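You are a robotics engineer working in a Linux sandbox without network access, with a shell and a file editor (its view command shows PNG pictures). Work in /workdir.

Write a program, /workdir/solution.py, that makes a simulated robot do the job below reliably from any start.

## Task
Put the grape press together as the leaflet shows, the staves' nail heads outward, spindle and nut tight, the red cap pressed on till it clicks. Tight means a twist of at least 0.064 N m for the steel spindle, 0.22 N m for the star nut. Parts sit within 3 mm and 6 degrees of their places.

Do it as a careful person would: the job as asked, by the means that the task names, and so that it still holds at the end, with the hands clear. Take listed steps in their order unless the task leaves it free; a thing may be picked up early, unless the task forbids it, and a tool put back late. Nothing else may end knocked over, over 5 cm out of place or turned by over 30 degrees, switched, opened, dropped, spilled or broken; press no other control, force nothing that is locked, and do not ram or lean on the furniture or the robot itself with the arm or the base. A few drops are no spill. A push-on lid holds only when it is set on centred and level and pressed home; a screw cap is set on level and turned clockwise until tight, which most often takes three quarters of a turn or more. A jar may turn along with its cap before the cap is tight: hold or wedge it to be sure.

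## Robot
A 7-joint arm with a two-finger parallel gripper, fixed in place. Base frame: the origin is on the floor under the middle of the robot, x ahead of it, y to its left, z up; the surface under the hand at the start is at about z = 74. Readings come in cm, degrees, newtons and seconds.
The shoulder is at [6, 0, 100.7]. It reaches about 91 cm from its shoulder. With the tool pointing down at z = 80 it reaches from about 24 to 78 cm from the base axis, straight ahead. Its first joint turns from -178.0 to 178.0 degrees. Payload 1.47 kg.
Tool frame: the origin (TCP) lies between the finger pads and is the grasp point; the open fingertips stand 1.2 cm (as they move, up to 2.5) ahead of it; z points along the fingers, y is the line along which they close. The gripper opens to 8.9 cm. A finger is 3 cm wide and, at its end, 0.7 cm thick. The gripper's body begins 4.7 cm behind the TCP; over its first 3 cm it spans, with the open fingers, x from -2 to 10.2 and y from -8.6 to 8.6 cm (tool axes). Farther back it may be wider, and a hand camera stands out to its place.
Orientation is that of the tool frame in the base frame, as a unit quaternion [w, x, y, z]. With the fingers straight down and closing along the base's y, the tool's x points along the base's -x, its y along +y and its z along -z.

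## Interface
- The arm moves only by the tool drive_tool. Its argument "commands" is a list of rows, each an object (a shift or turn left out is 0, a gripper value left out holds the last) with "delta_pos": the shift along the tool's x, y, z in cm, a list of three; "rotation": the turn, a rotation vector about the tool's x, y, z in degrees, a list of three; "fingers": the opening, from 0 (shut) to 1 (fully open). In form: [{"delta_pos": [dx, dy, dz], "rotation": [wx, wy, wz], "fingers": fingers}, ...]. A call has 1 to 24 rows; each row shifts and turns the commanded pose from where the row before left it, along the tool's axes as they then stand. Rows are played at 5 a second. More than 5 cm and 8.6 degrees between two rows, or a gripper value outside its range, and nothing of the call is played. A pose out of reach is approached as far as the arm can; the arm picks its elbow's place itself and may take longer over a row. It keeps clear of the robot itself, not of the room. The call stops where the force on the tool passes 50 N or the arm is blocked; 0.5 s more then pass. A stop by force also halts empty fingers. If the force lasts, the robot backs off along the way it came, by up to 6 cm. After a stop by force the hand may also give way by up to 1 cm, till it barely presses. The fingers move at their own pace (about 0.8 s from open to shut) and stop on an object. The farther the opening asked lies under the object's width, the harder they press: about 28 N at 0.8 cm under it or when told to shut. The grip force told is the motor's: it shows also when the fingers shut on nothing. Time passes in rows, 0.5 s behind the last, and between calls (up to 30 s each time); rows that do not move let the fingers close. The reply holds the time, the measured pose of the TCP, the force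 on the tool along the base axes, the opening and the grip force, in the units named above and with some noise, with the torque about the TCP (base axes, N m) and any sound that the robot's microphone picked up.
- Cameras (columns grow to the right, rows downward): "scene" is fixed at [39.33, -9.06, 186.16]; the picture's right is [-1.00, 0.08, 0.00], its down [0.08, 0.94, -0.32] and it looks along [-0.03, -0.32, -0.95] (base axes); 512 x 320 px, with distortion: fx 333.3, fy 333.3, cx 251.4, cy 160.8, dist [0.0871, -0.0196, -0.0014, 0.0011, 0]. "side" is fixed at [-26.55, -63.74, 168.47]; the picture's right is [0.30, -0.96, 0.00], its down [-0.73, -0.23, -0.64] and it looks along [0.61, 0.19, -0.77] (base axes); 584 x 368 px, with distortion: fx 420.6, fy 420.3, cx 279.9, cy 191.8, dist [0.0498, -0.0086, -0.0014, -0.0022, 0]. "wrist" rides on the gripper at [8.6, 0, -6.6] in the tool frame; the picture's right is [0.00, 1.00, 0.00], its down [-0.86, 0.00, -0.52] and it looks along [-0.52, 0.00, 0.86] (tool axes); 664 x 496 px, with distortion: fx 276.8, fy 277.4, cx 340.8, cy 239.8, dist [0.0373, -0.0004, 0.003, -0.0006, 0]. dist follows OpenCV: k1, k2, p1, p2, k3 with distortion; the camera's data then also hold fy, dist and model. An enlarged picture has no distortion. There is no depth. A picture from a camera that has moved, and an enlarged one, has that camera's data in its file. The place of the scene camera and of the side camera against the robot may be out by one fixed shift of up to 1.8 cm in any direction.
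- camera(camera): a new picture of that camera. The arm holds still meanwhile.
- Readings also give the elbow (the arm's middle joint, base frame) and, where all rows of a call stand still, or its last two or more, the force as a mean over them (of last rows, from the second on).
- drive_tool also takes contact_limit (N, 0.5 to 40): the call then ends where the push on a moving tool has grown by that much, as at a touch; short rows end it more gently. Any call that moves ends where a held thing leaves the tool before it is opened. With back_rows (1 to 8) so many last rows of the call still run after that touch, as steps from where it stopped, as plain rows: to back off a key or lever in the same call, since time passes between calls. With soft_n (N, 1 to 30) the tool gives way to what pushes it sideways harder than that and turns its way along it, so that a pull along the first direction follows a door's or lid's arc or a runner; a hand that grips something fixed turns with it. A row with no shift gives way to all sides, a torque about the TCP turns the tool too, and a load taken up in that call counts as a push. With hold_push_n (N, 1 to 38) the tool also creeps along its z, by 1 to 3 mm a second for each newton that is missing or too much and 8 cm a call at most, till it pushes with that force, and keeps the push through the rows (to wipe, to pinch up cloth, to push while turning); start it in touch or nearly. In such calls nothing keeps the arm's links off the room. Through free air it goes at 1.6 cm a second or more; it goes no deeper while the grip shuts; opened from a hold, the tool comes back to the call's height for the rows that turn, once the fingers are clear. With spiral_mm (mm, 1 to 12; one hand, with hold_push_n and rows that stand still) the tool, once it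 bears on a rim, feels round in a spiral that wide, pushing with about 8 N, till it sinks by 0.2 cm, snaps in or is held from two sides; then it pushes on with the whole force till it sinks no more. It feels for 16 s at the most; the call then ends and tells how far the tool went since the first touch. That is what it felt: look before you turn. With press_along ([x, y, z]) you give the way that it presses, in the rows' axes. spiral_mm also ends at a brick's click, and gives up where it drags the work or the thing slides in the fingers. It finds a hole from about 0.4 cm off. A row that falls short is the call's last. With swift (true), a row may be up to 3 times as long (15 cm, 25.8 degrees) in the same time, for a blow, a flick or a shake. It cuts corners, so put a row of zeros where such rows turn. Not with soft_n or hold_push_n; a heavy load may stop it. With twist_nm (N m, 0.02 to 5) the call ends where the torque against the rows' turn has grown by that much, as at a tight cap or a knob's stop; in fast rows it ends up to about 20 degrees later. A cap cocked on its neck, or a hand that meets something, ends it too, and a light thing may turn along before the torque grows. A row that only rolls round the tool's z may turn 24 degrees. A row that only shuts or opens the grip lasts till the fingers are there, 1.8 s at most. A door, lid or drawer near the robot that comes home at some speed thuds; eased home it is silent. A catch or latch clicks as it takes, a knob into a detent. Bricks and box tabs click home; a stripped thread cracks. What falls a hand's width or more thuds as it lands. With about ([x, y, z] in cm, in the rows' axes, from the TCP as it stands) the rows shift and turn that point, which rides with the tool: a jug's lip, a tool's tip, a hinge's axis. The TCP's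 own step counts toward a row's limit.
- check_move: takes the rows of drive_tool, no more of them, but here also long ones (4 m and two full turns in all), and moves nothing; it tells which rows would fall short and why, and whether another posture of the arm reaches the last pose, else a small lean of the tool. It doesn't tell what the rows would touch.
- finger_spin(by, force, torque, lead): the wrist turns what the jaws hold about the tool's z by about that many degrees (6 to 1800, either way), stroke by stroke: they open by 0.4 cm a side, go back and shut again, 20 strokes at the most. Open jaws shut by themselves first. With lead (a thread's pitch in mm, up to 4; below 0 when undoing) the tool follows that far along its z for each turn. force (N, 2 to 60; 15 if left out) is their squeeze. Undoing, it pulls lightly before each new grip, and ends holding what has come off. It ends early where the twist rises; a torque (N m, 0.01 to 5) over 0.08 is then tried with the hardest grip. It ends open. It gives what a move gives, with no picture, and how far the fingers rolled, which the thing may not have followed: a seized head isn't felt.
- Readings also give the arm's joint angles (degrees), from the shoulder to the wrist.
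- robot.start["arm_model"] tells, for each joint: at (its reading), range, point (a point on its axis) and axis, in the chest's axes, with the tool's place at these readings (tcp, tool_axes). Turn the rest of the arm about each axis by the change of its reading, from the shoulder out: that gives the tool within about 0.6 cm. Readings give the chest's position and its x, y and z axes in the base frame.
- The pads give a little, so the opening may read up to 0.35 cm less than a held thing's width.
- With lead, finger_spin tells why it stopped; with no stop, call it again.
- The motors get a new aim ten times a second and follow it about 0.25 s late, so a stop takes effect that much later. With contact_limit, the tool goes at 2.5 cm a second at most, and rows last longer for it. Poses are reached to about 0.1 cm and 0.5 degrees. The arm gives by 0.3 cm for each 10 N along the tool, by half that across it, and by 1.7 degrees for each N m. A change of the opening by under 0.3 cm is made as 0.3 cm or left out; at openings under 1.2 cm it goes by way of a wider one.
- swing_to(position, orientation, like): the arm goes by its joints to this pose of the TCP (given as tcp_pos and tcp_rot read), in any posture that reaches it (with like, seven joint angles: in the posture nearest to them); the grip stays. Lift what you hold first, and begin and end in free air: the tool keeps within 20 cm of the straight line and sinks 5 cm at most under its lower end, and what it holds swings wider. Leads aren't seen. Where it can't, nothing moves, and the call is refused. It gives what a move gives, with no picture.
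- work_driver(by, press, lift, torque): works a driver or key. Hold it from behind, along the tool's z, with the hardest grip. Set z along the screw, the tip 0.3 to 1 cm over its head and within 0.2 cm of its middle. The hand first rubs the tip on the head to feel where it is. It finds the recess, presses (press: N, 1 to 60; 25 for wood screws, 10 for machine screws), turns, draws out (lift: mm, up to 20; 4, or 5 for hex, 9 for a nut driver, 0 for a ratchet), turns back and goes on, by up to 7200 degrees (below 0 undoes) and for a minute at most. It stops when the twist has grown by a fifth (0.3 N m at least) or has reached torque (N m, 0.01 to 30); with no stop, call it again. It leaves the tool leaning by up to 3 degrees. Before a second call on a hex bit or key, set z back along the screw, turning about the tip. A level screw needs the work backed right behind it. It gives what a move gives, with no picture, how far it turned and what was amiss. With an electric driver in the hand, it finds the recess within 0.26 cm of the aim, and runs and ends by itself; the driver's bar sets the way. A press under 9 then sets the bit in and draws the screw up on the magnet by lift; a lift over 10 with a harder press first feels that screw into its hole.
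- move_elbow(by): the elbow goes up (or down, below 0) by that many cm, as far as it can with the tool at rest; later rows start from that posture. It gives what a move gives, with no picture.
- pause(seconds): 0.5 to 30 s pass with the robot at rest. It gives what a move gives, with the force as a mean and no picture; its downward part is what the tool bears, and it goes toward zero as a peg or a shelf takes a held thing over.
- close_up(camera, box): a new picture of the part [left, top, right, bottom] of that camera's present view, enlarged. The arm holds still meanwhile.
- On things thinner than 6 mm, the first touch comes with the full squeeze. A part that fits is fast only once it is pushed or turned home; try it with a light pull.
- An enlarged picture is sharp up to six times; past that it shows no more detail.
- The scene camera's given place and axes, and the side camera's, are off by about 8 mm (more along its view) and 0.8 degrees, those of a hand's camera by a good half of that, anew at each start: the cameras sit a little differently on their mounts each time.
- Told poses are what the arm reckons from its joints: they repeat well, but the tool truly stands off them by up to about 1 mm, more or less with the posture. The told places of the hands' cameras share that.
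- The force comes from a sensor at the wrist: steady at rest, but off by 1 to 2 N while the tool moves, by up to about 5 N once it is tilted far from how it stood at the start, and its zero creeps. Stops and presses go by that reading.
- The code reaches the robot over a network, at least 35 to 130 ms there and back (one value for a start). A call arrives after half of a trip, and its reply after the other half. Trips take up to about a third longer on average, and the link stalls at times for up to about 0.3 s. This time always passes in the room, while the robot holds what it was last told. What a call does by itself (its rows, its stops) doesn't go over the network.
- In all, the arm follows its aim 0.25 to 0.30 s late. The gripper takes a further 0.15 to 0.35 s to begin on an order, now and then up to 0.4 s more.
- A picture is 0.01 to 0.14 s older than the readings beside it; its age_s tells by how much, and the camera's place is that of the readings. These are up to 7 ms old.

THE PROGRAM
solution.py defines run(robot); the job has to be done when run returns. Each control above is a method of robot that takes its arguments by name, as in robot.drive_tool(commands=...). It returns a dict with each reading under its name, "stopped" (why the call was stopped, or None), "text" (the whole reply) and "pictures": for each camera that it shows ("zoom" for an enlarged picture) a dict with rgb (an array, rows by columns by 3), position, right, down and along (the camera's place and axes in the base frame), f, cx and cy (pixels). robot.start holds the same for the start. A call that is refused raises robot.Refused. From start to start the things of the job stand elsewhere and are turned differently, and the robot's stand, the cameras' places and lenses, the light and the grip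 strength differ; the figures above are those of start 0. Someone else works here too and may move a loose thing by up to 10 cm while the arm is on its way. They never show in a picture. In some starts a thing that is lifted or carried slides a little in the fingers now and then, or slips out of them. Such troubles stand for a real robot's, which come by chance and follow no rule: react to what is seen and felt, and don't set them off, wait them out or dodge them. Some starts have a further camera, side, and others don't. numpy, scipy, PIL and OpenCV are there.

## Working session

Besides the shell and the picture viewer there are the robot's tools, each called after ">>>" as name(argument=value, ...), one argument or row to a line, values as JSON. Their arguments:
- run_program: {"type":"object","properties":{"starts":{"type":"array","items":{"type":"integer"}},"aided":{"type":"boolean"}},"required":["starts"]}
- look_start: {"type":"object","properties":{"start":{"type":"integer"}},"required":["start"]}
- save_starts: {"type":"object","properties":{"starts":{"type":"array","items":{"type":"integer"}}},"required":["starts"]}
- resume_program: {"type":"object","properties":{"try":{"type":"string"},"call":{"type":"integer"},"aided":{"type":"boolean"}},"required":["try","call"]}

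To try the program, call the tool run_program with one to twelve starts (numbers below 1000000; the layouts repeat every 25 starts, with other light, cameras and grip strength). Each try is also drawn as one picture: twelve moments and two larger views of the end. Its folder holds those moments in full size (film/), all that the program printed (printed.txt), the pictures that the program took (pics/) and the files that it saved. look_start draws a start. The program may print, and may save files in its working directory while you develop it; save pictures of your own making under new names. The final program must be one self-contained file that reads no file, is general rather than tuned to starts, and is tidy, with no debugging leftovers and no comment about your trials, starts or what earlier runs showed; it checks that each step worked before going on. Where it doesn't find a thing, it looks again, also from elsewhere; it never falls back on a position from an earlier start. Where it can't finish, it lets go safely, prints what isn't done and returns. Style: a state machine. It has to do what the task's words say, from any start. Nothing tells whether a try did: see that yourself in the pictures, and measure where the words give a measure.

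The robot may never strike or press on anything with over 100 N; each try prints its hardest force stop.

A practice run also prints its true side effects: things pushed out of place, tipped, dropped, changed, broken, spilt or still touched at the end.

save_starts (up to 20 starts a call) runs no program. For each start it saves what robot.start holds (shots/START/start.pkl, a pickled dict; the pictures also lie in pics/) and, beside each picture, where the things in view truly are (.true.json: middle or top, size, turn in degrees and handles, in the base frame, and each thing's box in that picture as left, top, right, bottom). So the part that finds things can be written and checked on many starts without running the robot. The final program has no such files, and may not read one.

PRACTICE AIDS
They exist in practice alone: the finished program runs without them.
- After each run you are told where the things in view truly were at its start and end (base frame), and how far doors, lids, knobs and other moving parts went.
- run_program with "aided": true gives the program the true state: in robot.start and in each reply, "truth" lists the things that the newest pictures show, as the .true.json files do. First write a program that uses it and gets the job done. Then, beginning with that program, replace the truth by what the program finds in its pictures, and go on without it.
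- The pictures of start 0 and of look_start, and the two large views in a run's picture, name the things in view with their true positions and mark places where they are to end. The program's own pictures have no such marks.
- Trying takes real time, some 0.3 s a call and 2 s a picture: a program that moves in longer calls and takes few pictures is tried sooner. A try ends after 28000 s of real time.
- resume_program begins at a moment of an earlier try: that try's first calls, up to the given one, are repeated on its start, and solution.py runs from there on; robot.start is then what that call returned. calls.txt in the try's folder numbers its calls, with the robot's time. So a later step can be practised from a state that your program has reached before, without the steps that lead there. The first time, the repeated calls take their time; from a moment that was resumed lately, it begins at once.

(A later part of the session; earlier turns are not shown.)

>>> run_program(
  starts=[175,176,177,178,179,180,181,182,183,184,185,186],
)

```text
start 175: the program ran to its end; ended at 1138 s after 628 calls; force stops 0; side effects: none; picture: runs/033_start175/film.png
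truly, at the start (base frame, cm): press pan middle [51.2, -43.7, 78.3], turned -134.0 degrees; oak stave middle [60.5, -13.8, 79.2], turned -135.0 degrees; oak stave middle [64.0, -17.3, 79.2], turned -135.0 degrees; oak stave middle [67.5, -20.9, 79.2], turned -135.0 degrees; oak stave middle [71.1, -24.4, 79.2], turned -135.0 degrees; oak stave middle [74.6, -27.9, 79.2], turned -135.0 degrees; oak stave middle [56.9, -17.3, 79.2], turned -135.0 degrees; oak stave middle [60.5, -20.9, 79.2], turned -135.0 degrees; oak stave middle [64.0, -24.4, 79.2], turned -135.0 degrees; oak stave middle [67.5, -27.9, 79.2], turned -135.0 degrees; oak stave middle [71.1, -31.5, 79.2], turned -135.0 degrees; drain grid middle [33.7, -68.9, 75.7], turned 89.0 degrees; iron hoop middle [42.9, -25.2, 74.7], turned -131.0 degrees; pressing board middle [27.0, -56.5, 78.0], turned -133.0 degrees; pressing board middle [22.4, -81.0, 78.0], turned -168.0 degrees; thrust plate middle [29.1, -39.1, 74.5], turned -119.0 degrees
truly, at the end (base frame, cm): press pan middle [51.2, -43.7, 78.3], turned -134.0 degrees; oak stave middle [60.4, -41.0, 85.4], turned 82.0 degrees; oak stave middle [59.7, -37.4, 85.4], turned 118.0 degrees; oak stave middle [57.1, -34.9, 85.4], turned 154.0 degrees; oak stave middle [53.6, -34.5, 85.4], turned -170.0 degrees; oak stave middle [50.4, -36.2, 85.4], turned -134.0 degrees; oak stave middle [58.9, -44.2, 85.4], turned 46.0 degrees; oak stave middle [55.7, -45.9, 85.4], turned 10.0 degrees; oak stave middle [52.1, -45.4, 85.4], turned -26.0 degrees; oak stave middle [49.5, -42.9, 85.4], turned -62.0 degrees; oak stave middle [48.9, -39.4, 85.4], turned -97.0 degrees; drain grid middle [54.7, -40.2, 82.7], turned 116.0 degrees; iron hoop middle [54.6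, -40.2, 88.9], turned -134.0 degrees; pressing board middle [56.6, -42.1, 86.6], turned -133.0 degrees; pressing board middle [52.7, -38.3, 86.6], turned 46.0 degrees; thrust plate middle [54.7, -40.2, 91.1], turned -114.0 degrees
excess -0.01
Trouble in 'grasp': the fingers missed the pressing board
The press is put together.
done 20 t 1137.5 real 1357

start 176: the program ran to its end; ended at 1804 s after 922 calls; force stops 0; side effects: none; picture: runs/033_start176/film.png
truly, at the start (base frame, cm): press pan middle [58.0, 45.8, 78.3], turned -50.0 degrees; oak stave middle [20.7, 54.4, 79.2], turned -27.0 degrees; oak stave middle [23.0, 58.8, 79.2], turned -27.0 degrees; oak stave middle [25.3, 63.2, 79.2], turned -27.0 degrees; oak stave middle [27.6, 67.7, 79.2], turned -27.0 degrees; oak stave middle [29.9, 72.1, 79.2], turned -27.0 degrees; oak stave middle [25.1, 52.1, 79.2], turned -27.0 degrees; oak stave middle [27.4, 56.5, 79.2], turned -27.0 degrees; oak stave middle [29.7, 60.9, 79.2], turned -27.0 degrees; oak stave middle [32.0, 65.4, 79.2], turned -27.0 degrees; oak stave middle [34.3, 69.8, 79.2], turned -27.0 degrees; drain grid middle [81.8, 34.7, 75.7], turned -44.0 degrees; iron hoop middle [35.6, 39.4, 74.7], turned -48.0 degrees; pressing board middle [69.9, 19.9, 78.0], turned -34.0 degrees; pressing board middle [88.3, 19.7, 78.0], turned 31.0 degrees; thrust plate middle [49.7, 31.0, 74.5], turned -53.0 degrees
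truly, at the end (base frame, cm): press pan middle [51.9, 41.1, 78.3], turned -48.0 degrees; oak stave middle [49.8, 50.4, 85.4], turned 168.0 degrees; oak stave middle [54.4, 45.3, 85.4], turned 96.0 degrees; oak stave middle [53.6, 41.8, 85.4], turned 60.0 degrees; oak stave middle [51.0, 39.4, 85.4], turned 24.0 degrees; oak stave middle [47.4, 39.0, 85.4], turned -12.0 degrees; oak stave middle [52.9, 48.6, 85.4], turned 132.0 degrees; oak stave middle [44.3, 40.8, 85.4], turned -48.0 degrees; oak stave middle [46.3, 50.0, 85.4], turned -156.0 degrees; oak stave middle [43.6, 47.6, 85.4], turned -120.0 degrees; oak stave middle [42.8, 44.1, 85.4], turned -84.0 degrees; drain grid middle [48.5, 44.7, 82.7], turned -36.0 degrees; iron hoop middle [48.5, 44.8, 88.9], turned -48.0 degrees; pressing board middle [50.6, 46.5, 86.6], turned -48.0 degrees; pressing board middle [46.6, 42.9, 86.6], turned 132.0 degrees; thrust plate middle [48.6, 44.7, 91.1], turned -20.0 degrees
excess 0.07
Trouble in 'carry': it slipped out of the fingers
Trouble in 'prepare': there is no way to grip the stave yet
Trouble in 'grasp': it slipped out of the fingers
Trouble in 'grasp': the fingers missed the thrust plate
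The press is put together.
done 20 t 1803.4 real 2077

start 177: the program ran to its end; ended at 1443 s after 807 calls; force stops 0; side effects: none; picture: runs/033_start177/film.png
truly, at the start (base frame, cm): press pan middle [68.0, 2.5, 78.3], turned -95.0 degrees; oak stave middle [47.5, 29.2, 79.2], turned -80.0 degrees; oak stave middle [52.4, 30.0, 79.2], turned -80.0 degrees; oak stave middle [57.4, 30.9, 79.2], turned -80.0 degrees; oak stave middle [62.3, 31.7, 79.2], turned -80.0 degrees; oak stave middle [67.2, 32.6, 79.2], turned -80.0 degrees; oak stave middle [48.3, 24.3, 79.2], turned -80.0 degrees; oak stave middle [53.3, 25.1, 79.2], turned -80.0 degrees; oak stave middle [58.2, 26.0, 79.2], turned -80.0 degrees; oak stave middle [63.1, 26.8, 79.2], turned -80.0 degrees; oak stave middle [68.1, 27.6, 79.2], turned -80.0 degrees; drain grid middle [72.2, -25.0, 75.7], turned -110.0 degrees; iron hoop middle [47.8, 4.9, 74.7], turned -87.0 degrees; pressing board middle [57.9, -21.1, 78.0], turned -89.0 degrees; pressing board middle [72.4, -41.7, 78.0], turned 128.0 degrees; thrust plate middle [50.4, -29.6, 74.5], turned 12.0 degrees
truly, at the end (base frame, cm): press pan middle [68.0, 2.5, 78.3], turned -95.0 degrees; oak stave middle [73.4, 10.4, 85.4], turned 121.0 degrees; oak stave middle [70.7, 12.8, 85.4], turned 157.0 degrees; oak stave middle [67.1, 13.0, 85.4], turned -167.0 degrees; oak stave middle [64.0, 11.2, 85.4], turned -132.0 degrees; oak stave middle [62.6, 7.9, 85.4], turned -94.0 degrees; oak stave middle [74.2, 6.8, 85.4], turned 85.0 degrees; oak stave middle [72.8, 3.5, 85.4], turned 49.0 degrees; oak stave middle [69.7, 1.7, 85.4], turned 12.0 degrees; oak stave middle [66.1, 2.1, 85.4], turned -23.0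 degrees; oak stave middle [63.5, 4.4, 85.4], turned -59.0 degrees; drain grid middle [68.3, 7.4, 82.7], turned -64.0 degrees; iron hoop middle [68.5, 7.5, 88.9], turned -96.0 degrees; pressing board middle [65.7, 7.6, 86.6], turned 85.0 degrees; pressing board middle [71.1, 7.1, 86.6], turned -95.0 degrees; thrust plate middle [68.5, 7.4, 91.1], turned 38.0 degrees
excess -0.04
Trouble in 'feel': the pressing board does not go in
The press is put together.
done 20 t 1442.8 real 1797

start 178: the program ran to its end; ended at 1076 s after 623 calls; force stops 0; side effects: none; picture: runs/033_start178/film.png
truly, at the start (base frame, cm): press pan middle [49.7, 42.0, 78.3], turned -52.0 degrees; oak stave middle [19.3, 59.1, 79.2], turned -62.0 degrees; oak stave middle [23.7, 61.4, 79.2], turned -62.0 degrees; oak stave middle [28.1, 63.8, 79.2], turned -62.0 degrees; oak stave middle [32.5, 66.1, 79.2], turned -62.0 degrees; oak stave middle [36.9, 68.5, 79.2], turned -62.0 degrees; oak stave middle [21.6, 54.7, 79.2], turned -62.0 degrees; oak stave middle [26.0, 57.0, 79.2], turned -62.0 degrees; oak stave middle [30.4, 59.4, 79.2], turned -62.0 degrees; oak stave middle [34.8, 61.7, 79.2], turned -62.0 degrees; oak stave middle [39.3, 64.1, 79.2], turned -62.0 degrees; drain grid middle [73.5, 26.4, 75.7], turned -58.0 degrees; iron hoop middle [31.2, 30.3, 74.7], turned -37.0 degrees; pressing board middle [68.1, -0.4, 78.0], turned -28.0 degrees; pressing board middle [82.1, 15.0, 78.0], turned -152.0 degrees; thrust plate middle [61.6, 21.3, 74.5], turned 129.0 degrees
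truly, at the end (base frame, cm): press pan middle [49.7, 42.0, 78.3], turned -52.0 degrees; oak stave middle [52.5, 46.0, 85.4], turned 92.0 degrees; oak stave middle [44.7, 51.3, 85.4], turned -160.0 degrees; oak stave middle [41.9, 49.1, 85.4], turned -124.0 degrees; oak stave middle [40.8, 45.6, 85.4], turned -88.0 degrees; oak stave middle [42.1, 42.2, 85.4], turned -52.0 degrees; oak stave middle [51.2, 49.4, 85.4], turned 128.0 degrees; oak stave middle [48.3, 51.4, 85.4], turned 164.0 degrees; oak stave middle [51.4, 42.6, 85.4], turned 56.0 degrees; oak stave middle [48.6, 40.4, 85.4], turned 20.0 degrees; oak stave middle [45.1, 40.3, 85.4], turned -16.0 degrees; drain grid middle [46.6, 45.9, 82.7], turned -30.0 degrees; iron hoop middle [46.6, 45.9, 88.9], turned 128.0 degrees; pressing board middle [48.7, 47.6, 86.6], turned -52.0 degrees; pressing board middle [44.4, 44.2, 86.6], turned 128.0 degrees; thrust plate middle [46.7, 45.9, 91.1], turned 140.0 degrees
excess 0.02
Trouble in 'carry': it slipped out of the fingers
The press is put together.
done 20 t 1075.5 real 1315

start 179: the program ran to its end; ended at 1636 s after 866 calls; force stops 0; side effects: none; picture: runs/033_start179/film.png
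truly, at the start (base frame, cm): press pan middle [57.5, 6.4, 78.3], turned -94.0 degrees; oak stave middle [47.0, 41.0, 79.2], turned -80.0 degrees; oak stave middle [51.9, 41.9, 79.2], turned -80.0 degrees; oak stave middle [56.8, 42.8, 79.2], turned -80.0 degrees; oak stave middle [61.7, 43.7, 79.2], turned -80.0 degrees; oak stave middle [66.7, 44.6, 79.2], turned -80.0 degrees; oak stave middle [47.9, 36.1, 79.2], turned -80.0 degrees; oak stave middle [52.8, 37.0, 79.2], turned -80.0 degrees; oak stave middle [57.7, 37.9, 79.2], turned -80.0 degrees; oak stave middle [62.6, 38.8, 79.2], turned -80.0 degrees; oak stave middle [67.6, 39.7, 79.2], turned -80.0 degrees; drain grid middle [67.6, -23.6, 75.7], turned -87.0 degrees; iron hoop middle [38.2, 17.5, 74.7], turned -86.0 degrees; pressing board middle [54.7, -19.2, 78.0], turned -157.0 degrees; pressing board middle [56.0, -32.8, 78.0], turned -123.0 degrees; thrust plate middle [39.7, -1.6, 74.5], turned -75.0 degrees
truly, at the end (base frame, cm): press pan middle [57.5, 6.4, 78.3], turned -94.0 degrees; oak stave middle [62.8, 14.4, 85.4], turned 122.0 degrees; oak stave middle [60.0, 16.7, 85.4], turned 158.0 degrees; oak stave middle [56.4, 17.0, 85.4], turned -166.0 degrees; oak stave middle [53.3, 15.0, 85.4], turned -130.0 degrees; oak stave middle [52.0, 11.7, 85.4], turned -93.0 degrees; oak stave middle [63.6, 10.9, 85.4], turned 86.0 degrees; oak stave middle [62.3, 7.6, 85.4], turned 50.0 degrees; oak stave middle [59.3, 5.7, 85.4], turned 15.0 degrees; oak stave middle [55.7, 5.9, 85.4], turned -21.0 degrees; oak stave middle [53.0, 8.2, 85.4], turned -56.0 degrees; drain grid middle [57.9, 11.4, 82.7], turned -42.0 degrees; iron hoop middle [57.8, 11.4, 88.9], turned -93.0 degrees; pressing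 board middle [60.6, 11.1, 86.6], turned -94.0 degrees; pressing board middle [55.1, 11.7, 86.6], turned 86.0 degrees; thrust plate middle [57.9, 11.3, 91.1], turned -69.0 degrees
excess 0.02
Trouble in 'carry': it slipped out of the fingers
Trouble in 'carry': it slipped out of the fingers
Trouble in 'grasp': it slipped out of the fingers
The press is put together.
done 20 t 1636.1 real 2042

start 180: the program ran to its end; ended at 1304 s after 742 calls; force stops 0; side effects: none; picture: runs/033_start180/film.png
truly, at the start (base frame, cm): press pan middle [46.4, 49.7, 78.3], turned -44.0 degrees; oak stave middle [18.6, 57.7, 79.2], turned -45.0 degrees; oak stave middle [22.2, 61.3, 79.2], turned -45.0 degrees; oak stave middle [25.7, 64.8, 79.2], turned -45.0 degrees; oak stave middle [29.2, 68.4, 79.2], turned -45.0 degrees; oak stave middle [32.8, 71.9, 79.2], turned -45.0 degrees; oak stave middle [22.2, 54.2, 79.2], turned -45.0 degrees; oak stave middle [25.7, 57.7, 79.2], turned -45.0 degrees; oak stave middle [29.2, 61.3, 79.2], turned -45.0 degrees; oak stave middle [32.8, 64.8, 79.2], turned -45.0 degrees; oak stave middle [36.3, 68.4, 79.2], turned -45.0 degrees; drain grid middle [68.2, 30.5, 75.7], turned -111.0 degrees; iron hoop middle [28.7, 39.4, 74.7], turned -37.0 degrees; pressing board middle [61.1, 22.0, 78.0], turned -41.0 degrees; pressing board middle [71.9, 7.7, 78.0], turned -132.0 degrees; thrust plate middle [46.0, 28.3, 74.5], turned -65.0 degrees
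truly, at the end (base frame, cm): press pan middle [44.7, 47.2, 78.3], turned -45.0 degrees; oak stave middle [42.0, 56.4, 85.4], turned 172.0 degrees; oak stave middle [38.5, 55.7, 85.4], turned -153.0 degrees; oak stave middle [36.0, 53.2, 85.4], turned -117.0 degrees; oak stave middle [35.4, 49.7, 85.4], turned -81.0 degrees; oak stave middle [37.1, 46.4, 85.4], turned -45.0 degrees; oak stave middle [45.3, 54.8, 85.4], turned 135.0 degrees; oak stave middle [46.9, 51.6, 85.4], turned 99.0 degrees; oak stave middle [46.3, 48.0, 85.4], turned 63.0 degrees; oak stave middle [43.8, 45.5, 85.4], turned 28.0 degrees; oak stave middle [40.3, 44.9, 85.4], turned -8.0 degrees; drain grid middle [41.2, 50.7, 82.7], turned -75.0 degrees; iron hoop middle [41.1, 50.7, 88.9], turned -45.0 degrees; pressing board middle [39.2, 48.6, 86.6], turned 136.0 degrees; pressing board middle [43.1, 52.6, 86.6], turned -44.0 degrees; thrust plate middle [41.2, 50.7, 91.1], turned -51.0 degrees
excess 0.07
Trouble in 'grasp': the fingers missed the pressing board
The press is put together.
done 20 t 1303.7 real 1587

start 181: the program ran to its end; ended at 1015 s after 588 calls; force stops 0; side effects: none; picture: runs/033_start181/film.png
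truly, at the start (base frame, cm): press pan middle [62.1, 0.8, 78.3], turned -87.0 degrees; oak stave middle [44.6, 30.2, 79.2], turned -90.0 degrees; oak stave middle [49.6, 30.2, 79.2], turned -90.0 degrees; oak stave middle [54.6, 30.2, 79.2], turned -90.0 degrees; oak stave middle [59.6, 30.3, 79.2], turned -90.0 degrees; oak stave middle [64.6, 30.3, 79.2], turned -90.0 degrees; oak stave middle [44.7, 25.2, 79.2], turned -90.0 degrees; oak stave middle [49.7, 25.2, 79.2], turned -90.0 degrees; oak stave middle [54.7, 25.2, 79.2], turned -90.0 degrees; oak stave middle [59.7, 25.3, 79.2], turned -90.0 degrees; oak stave middle [64.7, 25.3, 79.2], turned -90.0 degrees; drain grid middle [62.5, -23.9, 75.7], turned 112.0 degrees; iron hoop middle [40.2, 8.0, 74.7], turned -80.0 degrees; pressing board middle [43.8, -26.1, 78.0], turned -177.0 degrees; pressing board middle [59.5, -39.4, 78.0], turned 84.0 degrees; thrust plate middle [44.5, -16.1, 74.5], turned -79.0 degrees
truly, at the end (base frame, cm): press pan middle [62.1, 0.8, 78.3], turned -87.0 degrees; oak stave middle [66.3, 9.4, 85.4], turned 129.0 degrees; oak stave middle [63.3, 11.4, 85.4], turned 165.0 degrees; oak stave middle [59.7, 11.1, 85.4], turned -159.0 degrees; oak stave middle [57.0, 8.8, 85.4], turned -123.0 degrees; oak stave middle [56.0, 5.4, 85.4], turned -87.0 degrees; oak stave middle [67.7, 6.1, 85.4], turned 93.0 degrees; oak stave middle [66.7, 2.6, 85.4], turned 57.0 degrees; oak stave middle [64.0, 0.3, 85.4], turned 21.0 degrees; oak stave middle [60.4, 0.1, 85.4], turned -15.0 degrees; oak stave middle [57.4, 2.1, 85.4], turned -50.0 degrees; drain grid middle [61.9, 5.7, 82.7], turned 146.0 degrees; iron hoop middle [61.9, 5.8, 88.9], turned -87.0 degrees; pressing board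 middle [64.6, 5.9, 86.6], turned -87.0 degrees; pressing board middle [59.3, 5.6, 86.6], turned 93.0 degrees; thrust plate middle [61.8, 5.7, 91.1], turned -45.0 degrees
excess 0.02
The press is put together.
done 20 t 1015.1 real 1245

start 182: the program ran to its end; ended at 1029 s after 578 calls; force stops 0; side effects: none; picture: runs/033_start182/film.png
truly, at the start (base frame, cm): press pan middle [60.2, -6.5, 78.3], turned -97.0 degrees; oak stave middle [40.3, 24.1, 79.2], turned -86.0 degrees; oak stave middle [45.3, 24.5, 79.2], turned -86.0 degrees; oak stave middle [50.3, 24.9, 79.2], turned -86.0 degrees; oak stave middle [55.3, 25.3, 79.2], turned -86.0 degrees; oak stave middle [60.3, 25.6, 79.2], turned -86.0 degrees; oak stave middle [40.7, 19.1, 79.2], turned -86.0 degrees; oak stave middle [45.7, 19.5, 79.2], turned -86.0 degrees; oak stave middle [50.7, 19.9, 79.2], turned -86.0 degrees; oak stave middle [55.7, 20.3, 79.2], turned -86.0 degrees; oak stave middle [60.7, 20.6, 79.2], turned -86.0 degrees; drain grid middle [59.9, -44.5, 75.7], turned 65.0 degrees; iron hoop middle [35.1, -3.5, 74.7], turned 1.0 degrees; pressing board middle [30.1, -38.2, 78.0], turned 40.0 degrees; pressing board middle [68.7, -31.4, 78.0], turned 23.0 degrees; thrust plate middle [36.1, -16.5, 74.5], turned 2.0 degrees
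truly, at the end (base frame, cm): press pan middle [60.2, -6.6, 78.3], turned -97.0 degrees; oak stave middle [65.8, 1.1, 85.4], turned 119.0 degrees; oak stave middle [63.2, 3.6, 85.4], turned 155.0 degrees; oak stave middle [59.7, 4.0, 85.4], turned -170.0 degrees; oak stave middle [56.5, 2.3, 85.4], turned -133.0 degrees; oak stave middle [55.0, -1.0, 85.4], turned -97.0 degrees; oak stave middle [66.5, -2.4, 85.4], turned 83.0 degrees; oak stave middle [65.1, -5.6, 85.4], turned 47.0 degrees; oak stave middle [61.9, -7.4, 85.4], turned 11.0 degrees; oak stave middle [58.4, -6.9, 85.4], turned -25.0 degrees; oak stave middle [55.7, -4.5, 85.4], turned -61.0 degrees; drain grid middle [60.8, -1.6, 82.7], turned 90.0 degrees; iron hoop middle [60.8, -1.6, 88.9], turned 83.0 degrees; pressing board middle [63.5, -2.0, 86.6], turned -97.0 degrees; pressing board middle [58.1, -1.3, 86.6], turned 83.0 degrees; thrust plate middle [60.8, -1.7, 91.1], turned 29.0 degrees
excess 0.01
The press is put together.
done 20 t 1028.9 real 1240

start 183: the program ran to its end; ended at 1246 s after 683 calls; force stops 0; side effects: none; picture: runs/033_start183/film.png
truly, at the start (base frame, cm): press pan middle [68.7, 1.3, 78.3], turned -91.0 degrees; oak stave middle [47.1, 28.5, 79.2], turned -92.0 degrees; oak stave middle [52.1, 28.3, 79.2], turned -92.0 degrees; oak stave middle [57.1, 28.1, 79.2], turned -92.0 degrees; oak stave middle [62.1, 28.0, 79.2], turned -92.0 degrees; oak stave middle [67.1, 27.8, 79.2], turned -92.0 degrees; oak stave middle [46.9, 23.5, 79.2], turned -92.0 degrees; oak stave middle [51.9, 23.3, 79.2], turned -92.0 degrees; oak stave middle [56.9, 23.1, 79.2], turned -92.0 degrees; oak stave middle [61.9, 23.0, 79.2], turned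 -92.0 degrees; oak stave middle [66.9, 22.8, 79.2], turned -92.0 degrees; drain grid middle [74.6, -34.1, 75.7], turned -86.0 degrees; iron hoop middle [48.5, 8.0, 74.7], turned -83.0 degrees; pressing board middle [49.2, -28.8, 78.0], turned 13.0 degrees; pressing board middle [60.4, -43.4, 78.0], turned 91.0 degrees; thrust plate middle [53.1, -9.4, 74.5], turned -111.0 degrees
truly, at the end (base frame, cm): press pan middle [68.7, 1.2, 78.3], turned -91.0 degrees; oak stave middle [73.6, 9.5, 85.4], turned 125.0 degrees; oak stave middle [70.7, 11.6, 85.4], turned 161.0 degrees; oak stave middle [67.1, 11.7, 85.4], turned -163.0 degrees; oak stave middle [64.2, 9.6, 85.4], turned -127.0 degrees; oak stave middle [63.0, 6.3, 85.4], turned -91.0 degrees; oak stave middle [74.7, 6.0, 85.4], turned 89.0 degrees; oak stave middle [73.5, 2.6, 85.4], turned 53.0 degrees; oak stave middle [70.4, 0.5, 85.4], turned 16.0 degrees; oak stave middle [66.9, 0.7, 85.4], turned -19.0 degrees; oak stave middle [64.0, 2.8, 85.4], turned -55.0 degrees; drain grid middle [68.7, 6.1, 82.7], turned 4.0 degrees; iron hoop middle [68.9, 6.1, 88.9], turned -92.0 degrees; pressing board middle [71.6, 6.0, 86.6], turned -92.0 degrees; pressing board middle [66.1, 6.3, 86.6], turned 88.0 degrees; thrust plate middle [68.9, 6.2, 91.1], turned -103.0 degrees
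excess 0.09
Trouble in 'grasp': the fingers missed the drain grid
Trouble in 'carry': it slipped out of the fingers
Trouble in 'carry': it slipped out of the fingers
The press is put together.
done 20 t 1246.3 real 1498

start 184: the program ran to its end; ended at 1142 s after 646 calls; force stops 0; side effects: none; picture: runs/033_start184/film.png
truly, at the start (base frame, cm): press pan middle [39.5, 47.7, 78.3], turned -44.0 degrees; oak stave middle [8.6, 60.7, 79.2], turned -47.0 degrees; oak stave middle [12.3, 64.1, 79.2], turned -47.0 degrees; oak stave middle [15.9, 67.5, 79.2], turned -47.0 degrees; oak stave middle [19.6, 71.0, 79.2], turned -47.0 degrees; oak stave middle [23.2, 74.4, 79.2], turned -47.0 degrees; oak stave middle [12.0, 57.1, 79.2], turned -47.0 degrees; oak stave middle [15.7, 60.5, 79.2], turned -47.0 degrees; oak stave middle [19.3, 63.9, 79.2], turned -47.0 degrees; oak stave middle [23.0, 67.3, 79.2], turned -47.0 degrees; oak stave middle [26.6, 70.7, 79.2], turned -47.0 degrees; drain grid middle [65.0, 31.1, 75.7], turned -50.0 degrees; iron hoop middle [21.3, 39.0, 74.7], turned -41.0 degrees; pressing board middle [55.7, 25.5, 78.0], turned -41.0 degrees; pressing board middle [75.1, 20.1, 78.0], turned -1.0 degrees; thrust plate middle [35.1, 20.0, 74.5], turned 166.0 degrees
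truly, at the end (base frame, cm): press pan middle [39.5, 47.7, 78.3], turned -44.0 degrees; oak stave middle [36.9, 56.9, 85.4], turned 172.0 degrees; oak stave middle [33.3, 56.3, 85.4], turned -152.0 degrees; oak stave middle [30.9, 53.6, 85.4], turned -117.0 degrees; oak stave middle [30.3, 50.2, 85.4], turned -80.0 degrees; oak stave middle [32.0, 47.0, 85.4], turned -44.0 degrees; oak stave middle [40.1, 55.3, 85.4], turned 136.0 degrees; oak stave middle [41.8, 52.1, 85.4], turned 100.0 degrees; oak stave middle [41.3, 48.5, 85.4], turned 63.0 degrees; oak stave middle [38.7, 46.0, 85.4], turned 28.0 degrees; oak stave middle [35.2, 45.4, 85.4], turned -8.0 degrees; drain grid middle [36.1, 51.2, 82.7], turned 6.0 degrees; iron hoop middle [36.1, 51.2, 88.9], turned -44.0 degrees; pressing board middle [38.0, 53.1, 86.6], turned -44.0 degrees; pressing board middle [34.3, 49.4, 86.6], turned 136.0 degrees; thrust plate middle [36.1, 51.2, 91.1], turned -170.0 degrees
excess -0.04
Trouble in 'carry': it slipped out of the fingers
Trouble in 'carry': it slipped out of the fingers
The press is put together.
done 20 t 1142.2 real 1410

start 185: the program ran to its end; ended at 1188 s after 668 calls; force stops 0; side effects: none; picture: runs/033_start185/film.png
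truly, at the start (base frame, cm): press pan middle [45.0, 54.4, 78.3], turned -41.0 degrees; oak stave middle [13.8, 60.5, 79.2], turned -45.0 degrees; oak stave middle [17.3, 64.0, 79.2], turned -45.0 degrees; oak stave middle [20.8, 67.5, 79.2], turned -45.0 degrees; oak stave middle [24.4, 71.1, 79.2], turned -45.0 degrees; oak stave middle [27.9, 74.6, 79.2], turned -45.0 degrees; oak stave middle [17.3, 56.9, 79.2], turned -45.0 degrees; oak stave middle [20.8, 60.5, 79.2], turned -45.0 degrees; oak stave middle [24.4, 64.0, 79.2], turned -45.0 degrees; oak stave middle [27.9, 67.5, 79.2], turned -45.0 degrees; oak stave middle [31.5, 71.1, 79.2], turned -45.0 degrees; drain grid middle [65.1, 37.5, 75.7], turned -18.0 degrees; iron hoop middle [25.2, 42.9, 74.7], turned -41.0 degrees; pressing board middle [58.4, 25.3, 78.0], turned -176.0 degrees; pressing board middle [71.6, 14.3, 78.0], turned -140.0 degrees; thrust plate middle [40.9, 16.7, 74.5], turned -30.0 degrees
truly, at the end (base frame, cm): press pan middle [42.0, 49.7, 78.3], turned -40.0 degrees; oak stave middle [38.6, 58.7, 85.4], turned 176.0 degrees; oak stave middle [35.1, 57.8, 85.4], turned -148.0 degrees; oak stave middle [32.8, 55.0, 85.4], turned -112.0 degrees; oak stave middle [32.6, 51.4, 85.4], turned -76.0 degrees; oak stave middle [34.6, 48.4, 85.4], turned -40.0 degrees; oak stave middle [42.0, 57.3, 85.4], turned 140.0 degrees; oak stave middle [43.8, 54.2, 85.4], turned 104.0 degrees; oak stave middle [43.6, 50.7, 85.4], turned 68.0 degrees; oak stave middle [41.3, 47.9, 85.4], turned 32.0 degrees; oak stave middle [37.8, 47.1, 85.4], turned -4.0 degrees; drain grid middle [38.2, 52.8, 82.7], turned 2.0 degrees; iron hoop middle [38.2, 52.9, 88.9], turned -40.0 degrees; pressing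 board middle [39.9, 55.0, 86.6], turned -40.0 degrees; pressing board middle [36.5, 50.9, 86.6], turned 140.0 degrees; thrust plate middle [38.2, 52.9, 91.1], turned -9.0 degrees
excess -0.05
The press is put together.
done 20 t 1187.5 real 1409

start 186: the program ran to its end; ended at 1899 s after 840 calls; force stops 0; side effects: none; picture: runs/033_start186/film.png
truly, at the start (base frame, cm): press pan middle [57.5, 33.3, 78.3], turned -43.0 degrees; oak stave middle [27.0, 48.6, 79.2], turned -34.0 degrees; oak stave middle [29.8, 52.8, 79.2], turned -34.0 degrees; oak stave middle [32.6, 56.9, 79.2], turned -34.0 degrees; oak stave middle [35.3, 61.1, 79.2], turned -34.0 degrees; oak stave middle [38.1, 65.2, 79.2], turned -34.0 degrees; oak stave middle [31.1, 45.8, 79.2], turned -34.0 degrees; oak stave middle [33.9, 50.0, 79.2], turned -34.0 degrees; oak stave middle [36.7, 54.1, 79.2], turned -34.0 degrees; oak stave middle [39.5, 58.3, 79.2], turned -34.0 degrees; oak stave middle [42.3, 62.4, 79.2], turned -34.0 degrees; drain grid middle [75.6, 20.6, 75.7], turned -48.0 degrees; iron hoop middle [34.8, 25.2, 74.7], turned -43.0 degrees; pressing board middle [67.5, 11.2, 78.0], turned -54.0 degrees; pressing board middle [84.7, 10.0, 78.0], turned 71.0 degrees; thrust plate middle [46.7, 15.5, 74.5], turned -87.0 degrees
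truly, at the end (base frame, cm): press pan middle [57.5, 33.3, 78.3], turned -43.0 degrees; oak stave middle [59.6, 37.7, 85.4], turned 101.0 degrees; oak stave middle [59.2, 34.1, 85.4], turned 65.0 degrees; oak stave middle [56.7, 31.5, 85.4], turned 30.0 degrees; oak stave middle [53.3, 30.8, 85.4], turned -6.0 degrees; oak stave middle [50.0, 32.3, 85.4], turned -42.0 degrees; oak stave middle [57.9, 40.9, 85.4], turned 137.0 degrees; oak stave middle [54.6, 42.4, 85.4], turned 173.0 degrees; oak stave middle [51.0, 41.6, 85.4], turned -150.0 degrees; oak stave middle [48.6, 39.0, 85.4], turned -115.0 degrees; oak stave middle [48.2, 35.4, 85.4], turned -79.0 degrees; drain grid middle [53.9, 36.6, 82.7], turned -47.0 degrees; iron hoop middle [54.0, 36.6, 88.9], turned -43.0 degrees; pressing board middle [55.7, 38.7, 86.6], turned -42.0 degrees; pressing board middle [52.1, 34.7, 86.6], turned 138.0 degrees; thrust plate middle [53.9, 36.5, 91.1], turned -69.0 degrees
excess -0.02
Trouble in 'carry': it slipped out of the fingers
Trouble in 'carry': it slipped out of the fingers
Trouble in 'drag': there is no way to get at the cap
Trouble in 'drag': there is no way to get at the cap
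Trouble in 'examine': there is no free way for the arm
Trouble in 'find': there is no free way for the arm
Trouble in 'find': there is no free way for the arm
Trouble in 'find': there is no free way for the arm
Trouble in 'find': there is no free way for the arm
Trouble in 'find': there is no free way for the arm
Trouble in 'find': there is no free way for the arm
Trouble in 'park': there is no free way for the arm
Not done: cap, cup, spout
done 17 t 1899.3 real 2316
```

```bash
cd /workdir/dev; grep -n "\[17\]\|TROUBLE\|out \|DRAG\|stop" ../runs/033_start186/log.txt | awk -F: '$1>0' | tail -75 | cut -c1-220; cat pv.py; cat sh.py
```

```text
568:      fit spout r0.70 s0.62 [-0.19  0.02  0.  ] [ 0.   0.  -0.1]
569:      out cap 0.63 [28.8 39.5 77.1] [-0.51  0.86 -0.  ] 0.63 [28.8 39.4 77.1] [0.49 0.87 0.  ]
570:1624/1998 [17] choose 
571:1624/1998 [17] find 
578:1642/2009 [17] choose 
579:1642/2009 [17] examine 
584:      fit spout r0.70 s0.58 [ 0.01 -0.01 -0.  ] [-0.  -0.  -0.7]
586:      out cap 0.96 [43.4 36.3 75.9] [ 0.72  0.69 -0.09] 0.94 [43.3 36.3 76.1] [ 0.77 -0.63  0.  ]
587:1655/2042 [17] choose 
588:1655/2042 [17] prepare 
589:1655/2060 [17] drag [43.36 36.33 75.86] z [ 0.05 -0.99  0.09]
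590:      DRAG [ 45.  51.  80.  40.  -1. -44.] [-7.07  7.07  0.  ] to [36.29 43.4  75.86]
591:1707/2098 [17] choose 
592:1707/2098 [17] examine 
598:      fit spout r0.70 s0.57 [ 0.12 -0.05  0.  ] [0.  0.  1.4]
599:      out cap 0.59 [41.5 37.3 76.6] [-0.11 -0.96  0.26] 0.57 [41.4 37.1 76.1] [ 0.16  0.99 -0.  ]
600:1726/2130 [17] choose 
601:1726/2130 [17] find 
609:1752/2144 [17] choose 
610:1752/2144 [17] examine 
615:      fit spout r0.70 s0.44 [ 0.02 -0.06  0.  ] [ 0.   0.  -0.3]
617:      fit spout r0.70 s0.52 [-0.05 -0.4   0.  ] [0. 0. 0.]
618:      fit spout r0.70 s0.59 [ 0.41  0.12 -0.  ] [-0.  -0.  -0.7]
619:      fit spout r0.70 s0.43 [0.5  0.05 0.  ] [ 0.   0.  -1.1]
620:      fit spout r0.70 s0.34 [ 0.24 -0.07 -0.  ] [ 0.  -0.  -0.2]
621:      fit spout r0.70 s0.37 [ 0.32 -0.17 -0.  ] [-0. -0. -1.]
622:      fit spout r0.70 s0.37 [ 0.15  0.09 -0.  ] [ 0.   0.  -0.6]
623:      fit spout r0.70 s0.30 [ 0.03 -0.04  0.  ] [-0.   0.  -0.3]
624:      fit spout r0.70 s0.36 [ 0.03 -0.01 -0.  ] [0.  0.  0.1]
625:      out cap 1.08 [43.6 36.2 76.8] [ 0.88  0.36 -0.32] 0.96 [43.4 36.2 76.8] [-0.52  0.35 -0.78]
626:1768/2175 [17] choose 
627:1768/2175 [17] prepare 
628:1768/2197 [17] drag [43.6  36.25 76.78] z [-0.95 -0.02  0.32]
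629:      DRAG [ 46.  52.  80. -21. -39.   2.] [0. 8. 0.] to [43.6  44.25 76.78]
630:      stop stopped in row 13: the force on the tool changed by as much as was asked; the commanded pose now lies on the r  [42.38 40.32 77.71] F [0.2, -0.5, 0.5] M [-0.1, -0.13, -0.02] w 0.0
631:1815/2229 [17] choose 
632:1815/2229 [17] examine 
639:      fit spout r0.70 s0.63 [ 0.07  0.04 -0.  ] [ 0.   0.  -0.6]
641:      out cap 0.93 [43.4 36.2 75.9] [0.07 0.2  0.98] 0.83 [43.4 36.2 76. ] [ 0.09 -0.15 -0.98]
642:1829/2255 [17] choose 
643:1829/2255 [17] prepare 
644:1829/2268 [17] drag [43.42 36.19 75.92] z [-0.14 -0.16 -0.98]
645:      DRAG [ 45.  51.  80.  40.  -0. -44.] [-7.07 -7.07  0.  ] to [36.35 29.12 75.92]
646:1881/2300 [17] choose 
647:1881/2300 [17] examine 
648:   TROUBLE there is no free way for the arm
649:1883/2301 [17] recover 
650:1884/2302 [17] choose 
651:1884/2302 [17] find 
652:   TROUBLE there is no free way for the arm
653:1885/2303 [17] recover 
654:1887/2304 [17] choose 
655:1887/2304 [17] find 
656:   TROUBLE there is no free way for the arm
657:1888/2306 [17] recover 
658:1889/2306 [17] choose 
659:1889/2306 [17] find 
660:   TROUBLE there is no free way for the arm
661:1890/2308 [17] recover 
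662:1892/2309 [17] choose 
663:1892/2309 [17] find 
664:   TROUBLE there is no free way for the arm
665:1893/2310 [17] recover 
666:1894/2311 [17] choose 
667:1894/2311 [17] find 
668:   TROUBLE there is no free way for the arm
669:1895/2312 [17] recover 
670:1897/2313 [17] choose 
671:1897/2313 [17] find 
672:   TROUBLE there is no free way for the arm
673:1898/2314 [17] recover 
674:1899/2315 [17] let_go 
675:1899/2315 [17] park 
676:   TROUBLE there is no free way for the arm
677:1899/2316 [17] report 
"""pv.py RUN:PIC,.. : whole pictures, half size unless S is set, with all known staves/parts drawn if O=1."""
from dv import *
ims=[]; S=float(os.environ.get('S',.62))
for a in sys.argv[1:]:
    r,ns=a.split(':'); M=metas(r)
    for n in map(int,ns.split(',')):
        m=M[n]; v=view_of(m); w=job_of(r,m).world
        im=overlay(v,[(t.kind.mesh,t.pose) for t in w.known(w.leaflet,w.pan)] if os.environ.get('O') else [],1,covers=[])
        im=cv2.resize(im,None,fx=S,fy=S,interpolation=cv2.INTER_AREA); cv2.putText(im,f"{r[9:]} #{n} {m['state']}",(3,14),0,.5,(255,255,0),2); ims.append(im)
n=min(len(ims),1340//ims[0].shape[1]); ims+=[0*ims[0]]*(-len(ims)%n)
cv2.imwrite('/workdir/tmp/m.png',np.vstack([np.hstack(ims[i:i+n]) for i in range(0,len(ims),n)])[...,::-1])
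"""sh.py RUN:PIC[,PIC..] ... : crops round the current thing, with its pose as known after that picture."""
from dv import *
ims=[]; Z=int(os.environ.get('Z',1)); W,H=int(os.environ.get('W',300)),int(os.environ.get('H',240))
for a in sys.argv[1:]:
    r,ns=a.split(':'); M=metas(r)
    for n in map(int,ns.split(',')):
        m=M[n]; later=next((M[k] for k in sorted(M) if k>n and (M[k]['state']!=m['state'] or m['state']!='examine')),m)
        job=job_of(r,later if m['state']=='examine' else m); w=job.world; th=[w.pan,w.leaflet,w.rack,w.stand,*w.parts][m['thing']]
        v=view_of(m); T=th.pose if th.local is not None else v.tool@m['load'][1] if m['load'] else None
        im=overlay(v,[] if T is None else [(th.kind.mesh,T)],Z,covers=[]); c=np.array([332,248]) if T is None else np.int32(v.project(apply(T,th.kind.centre)))
        c=(c*Z).clip((W//2,H//2),(664*Z-W//2,496*Z-H//2))
        im=im[c[1]-H//2:c[1]+H//2,c[0]-W//2:c[0]+W//2].copy(); cv2.putText(im,f"{r[9:]} #{n} {m['state']}",(3,14),0,.5,(255,255,0),2); ims.append(im)
n=min(len(ims),1300//W); ims+=[0*ims[0]]*(-len(ims)%n)
cv2.imwrite('/workdir/tmp/m.png',np.vstack([np.hstack(ims[i:i+n]) for i in range(0,len(ims),n)])[...,::-1])
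```

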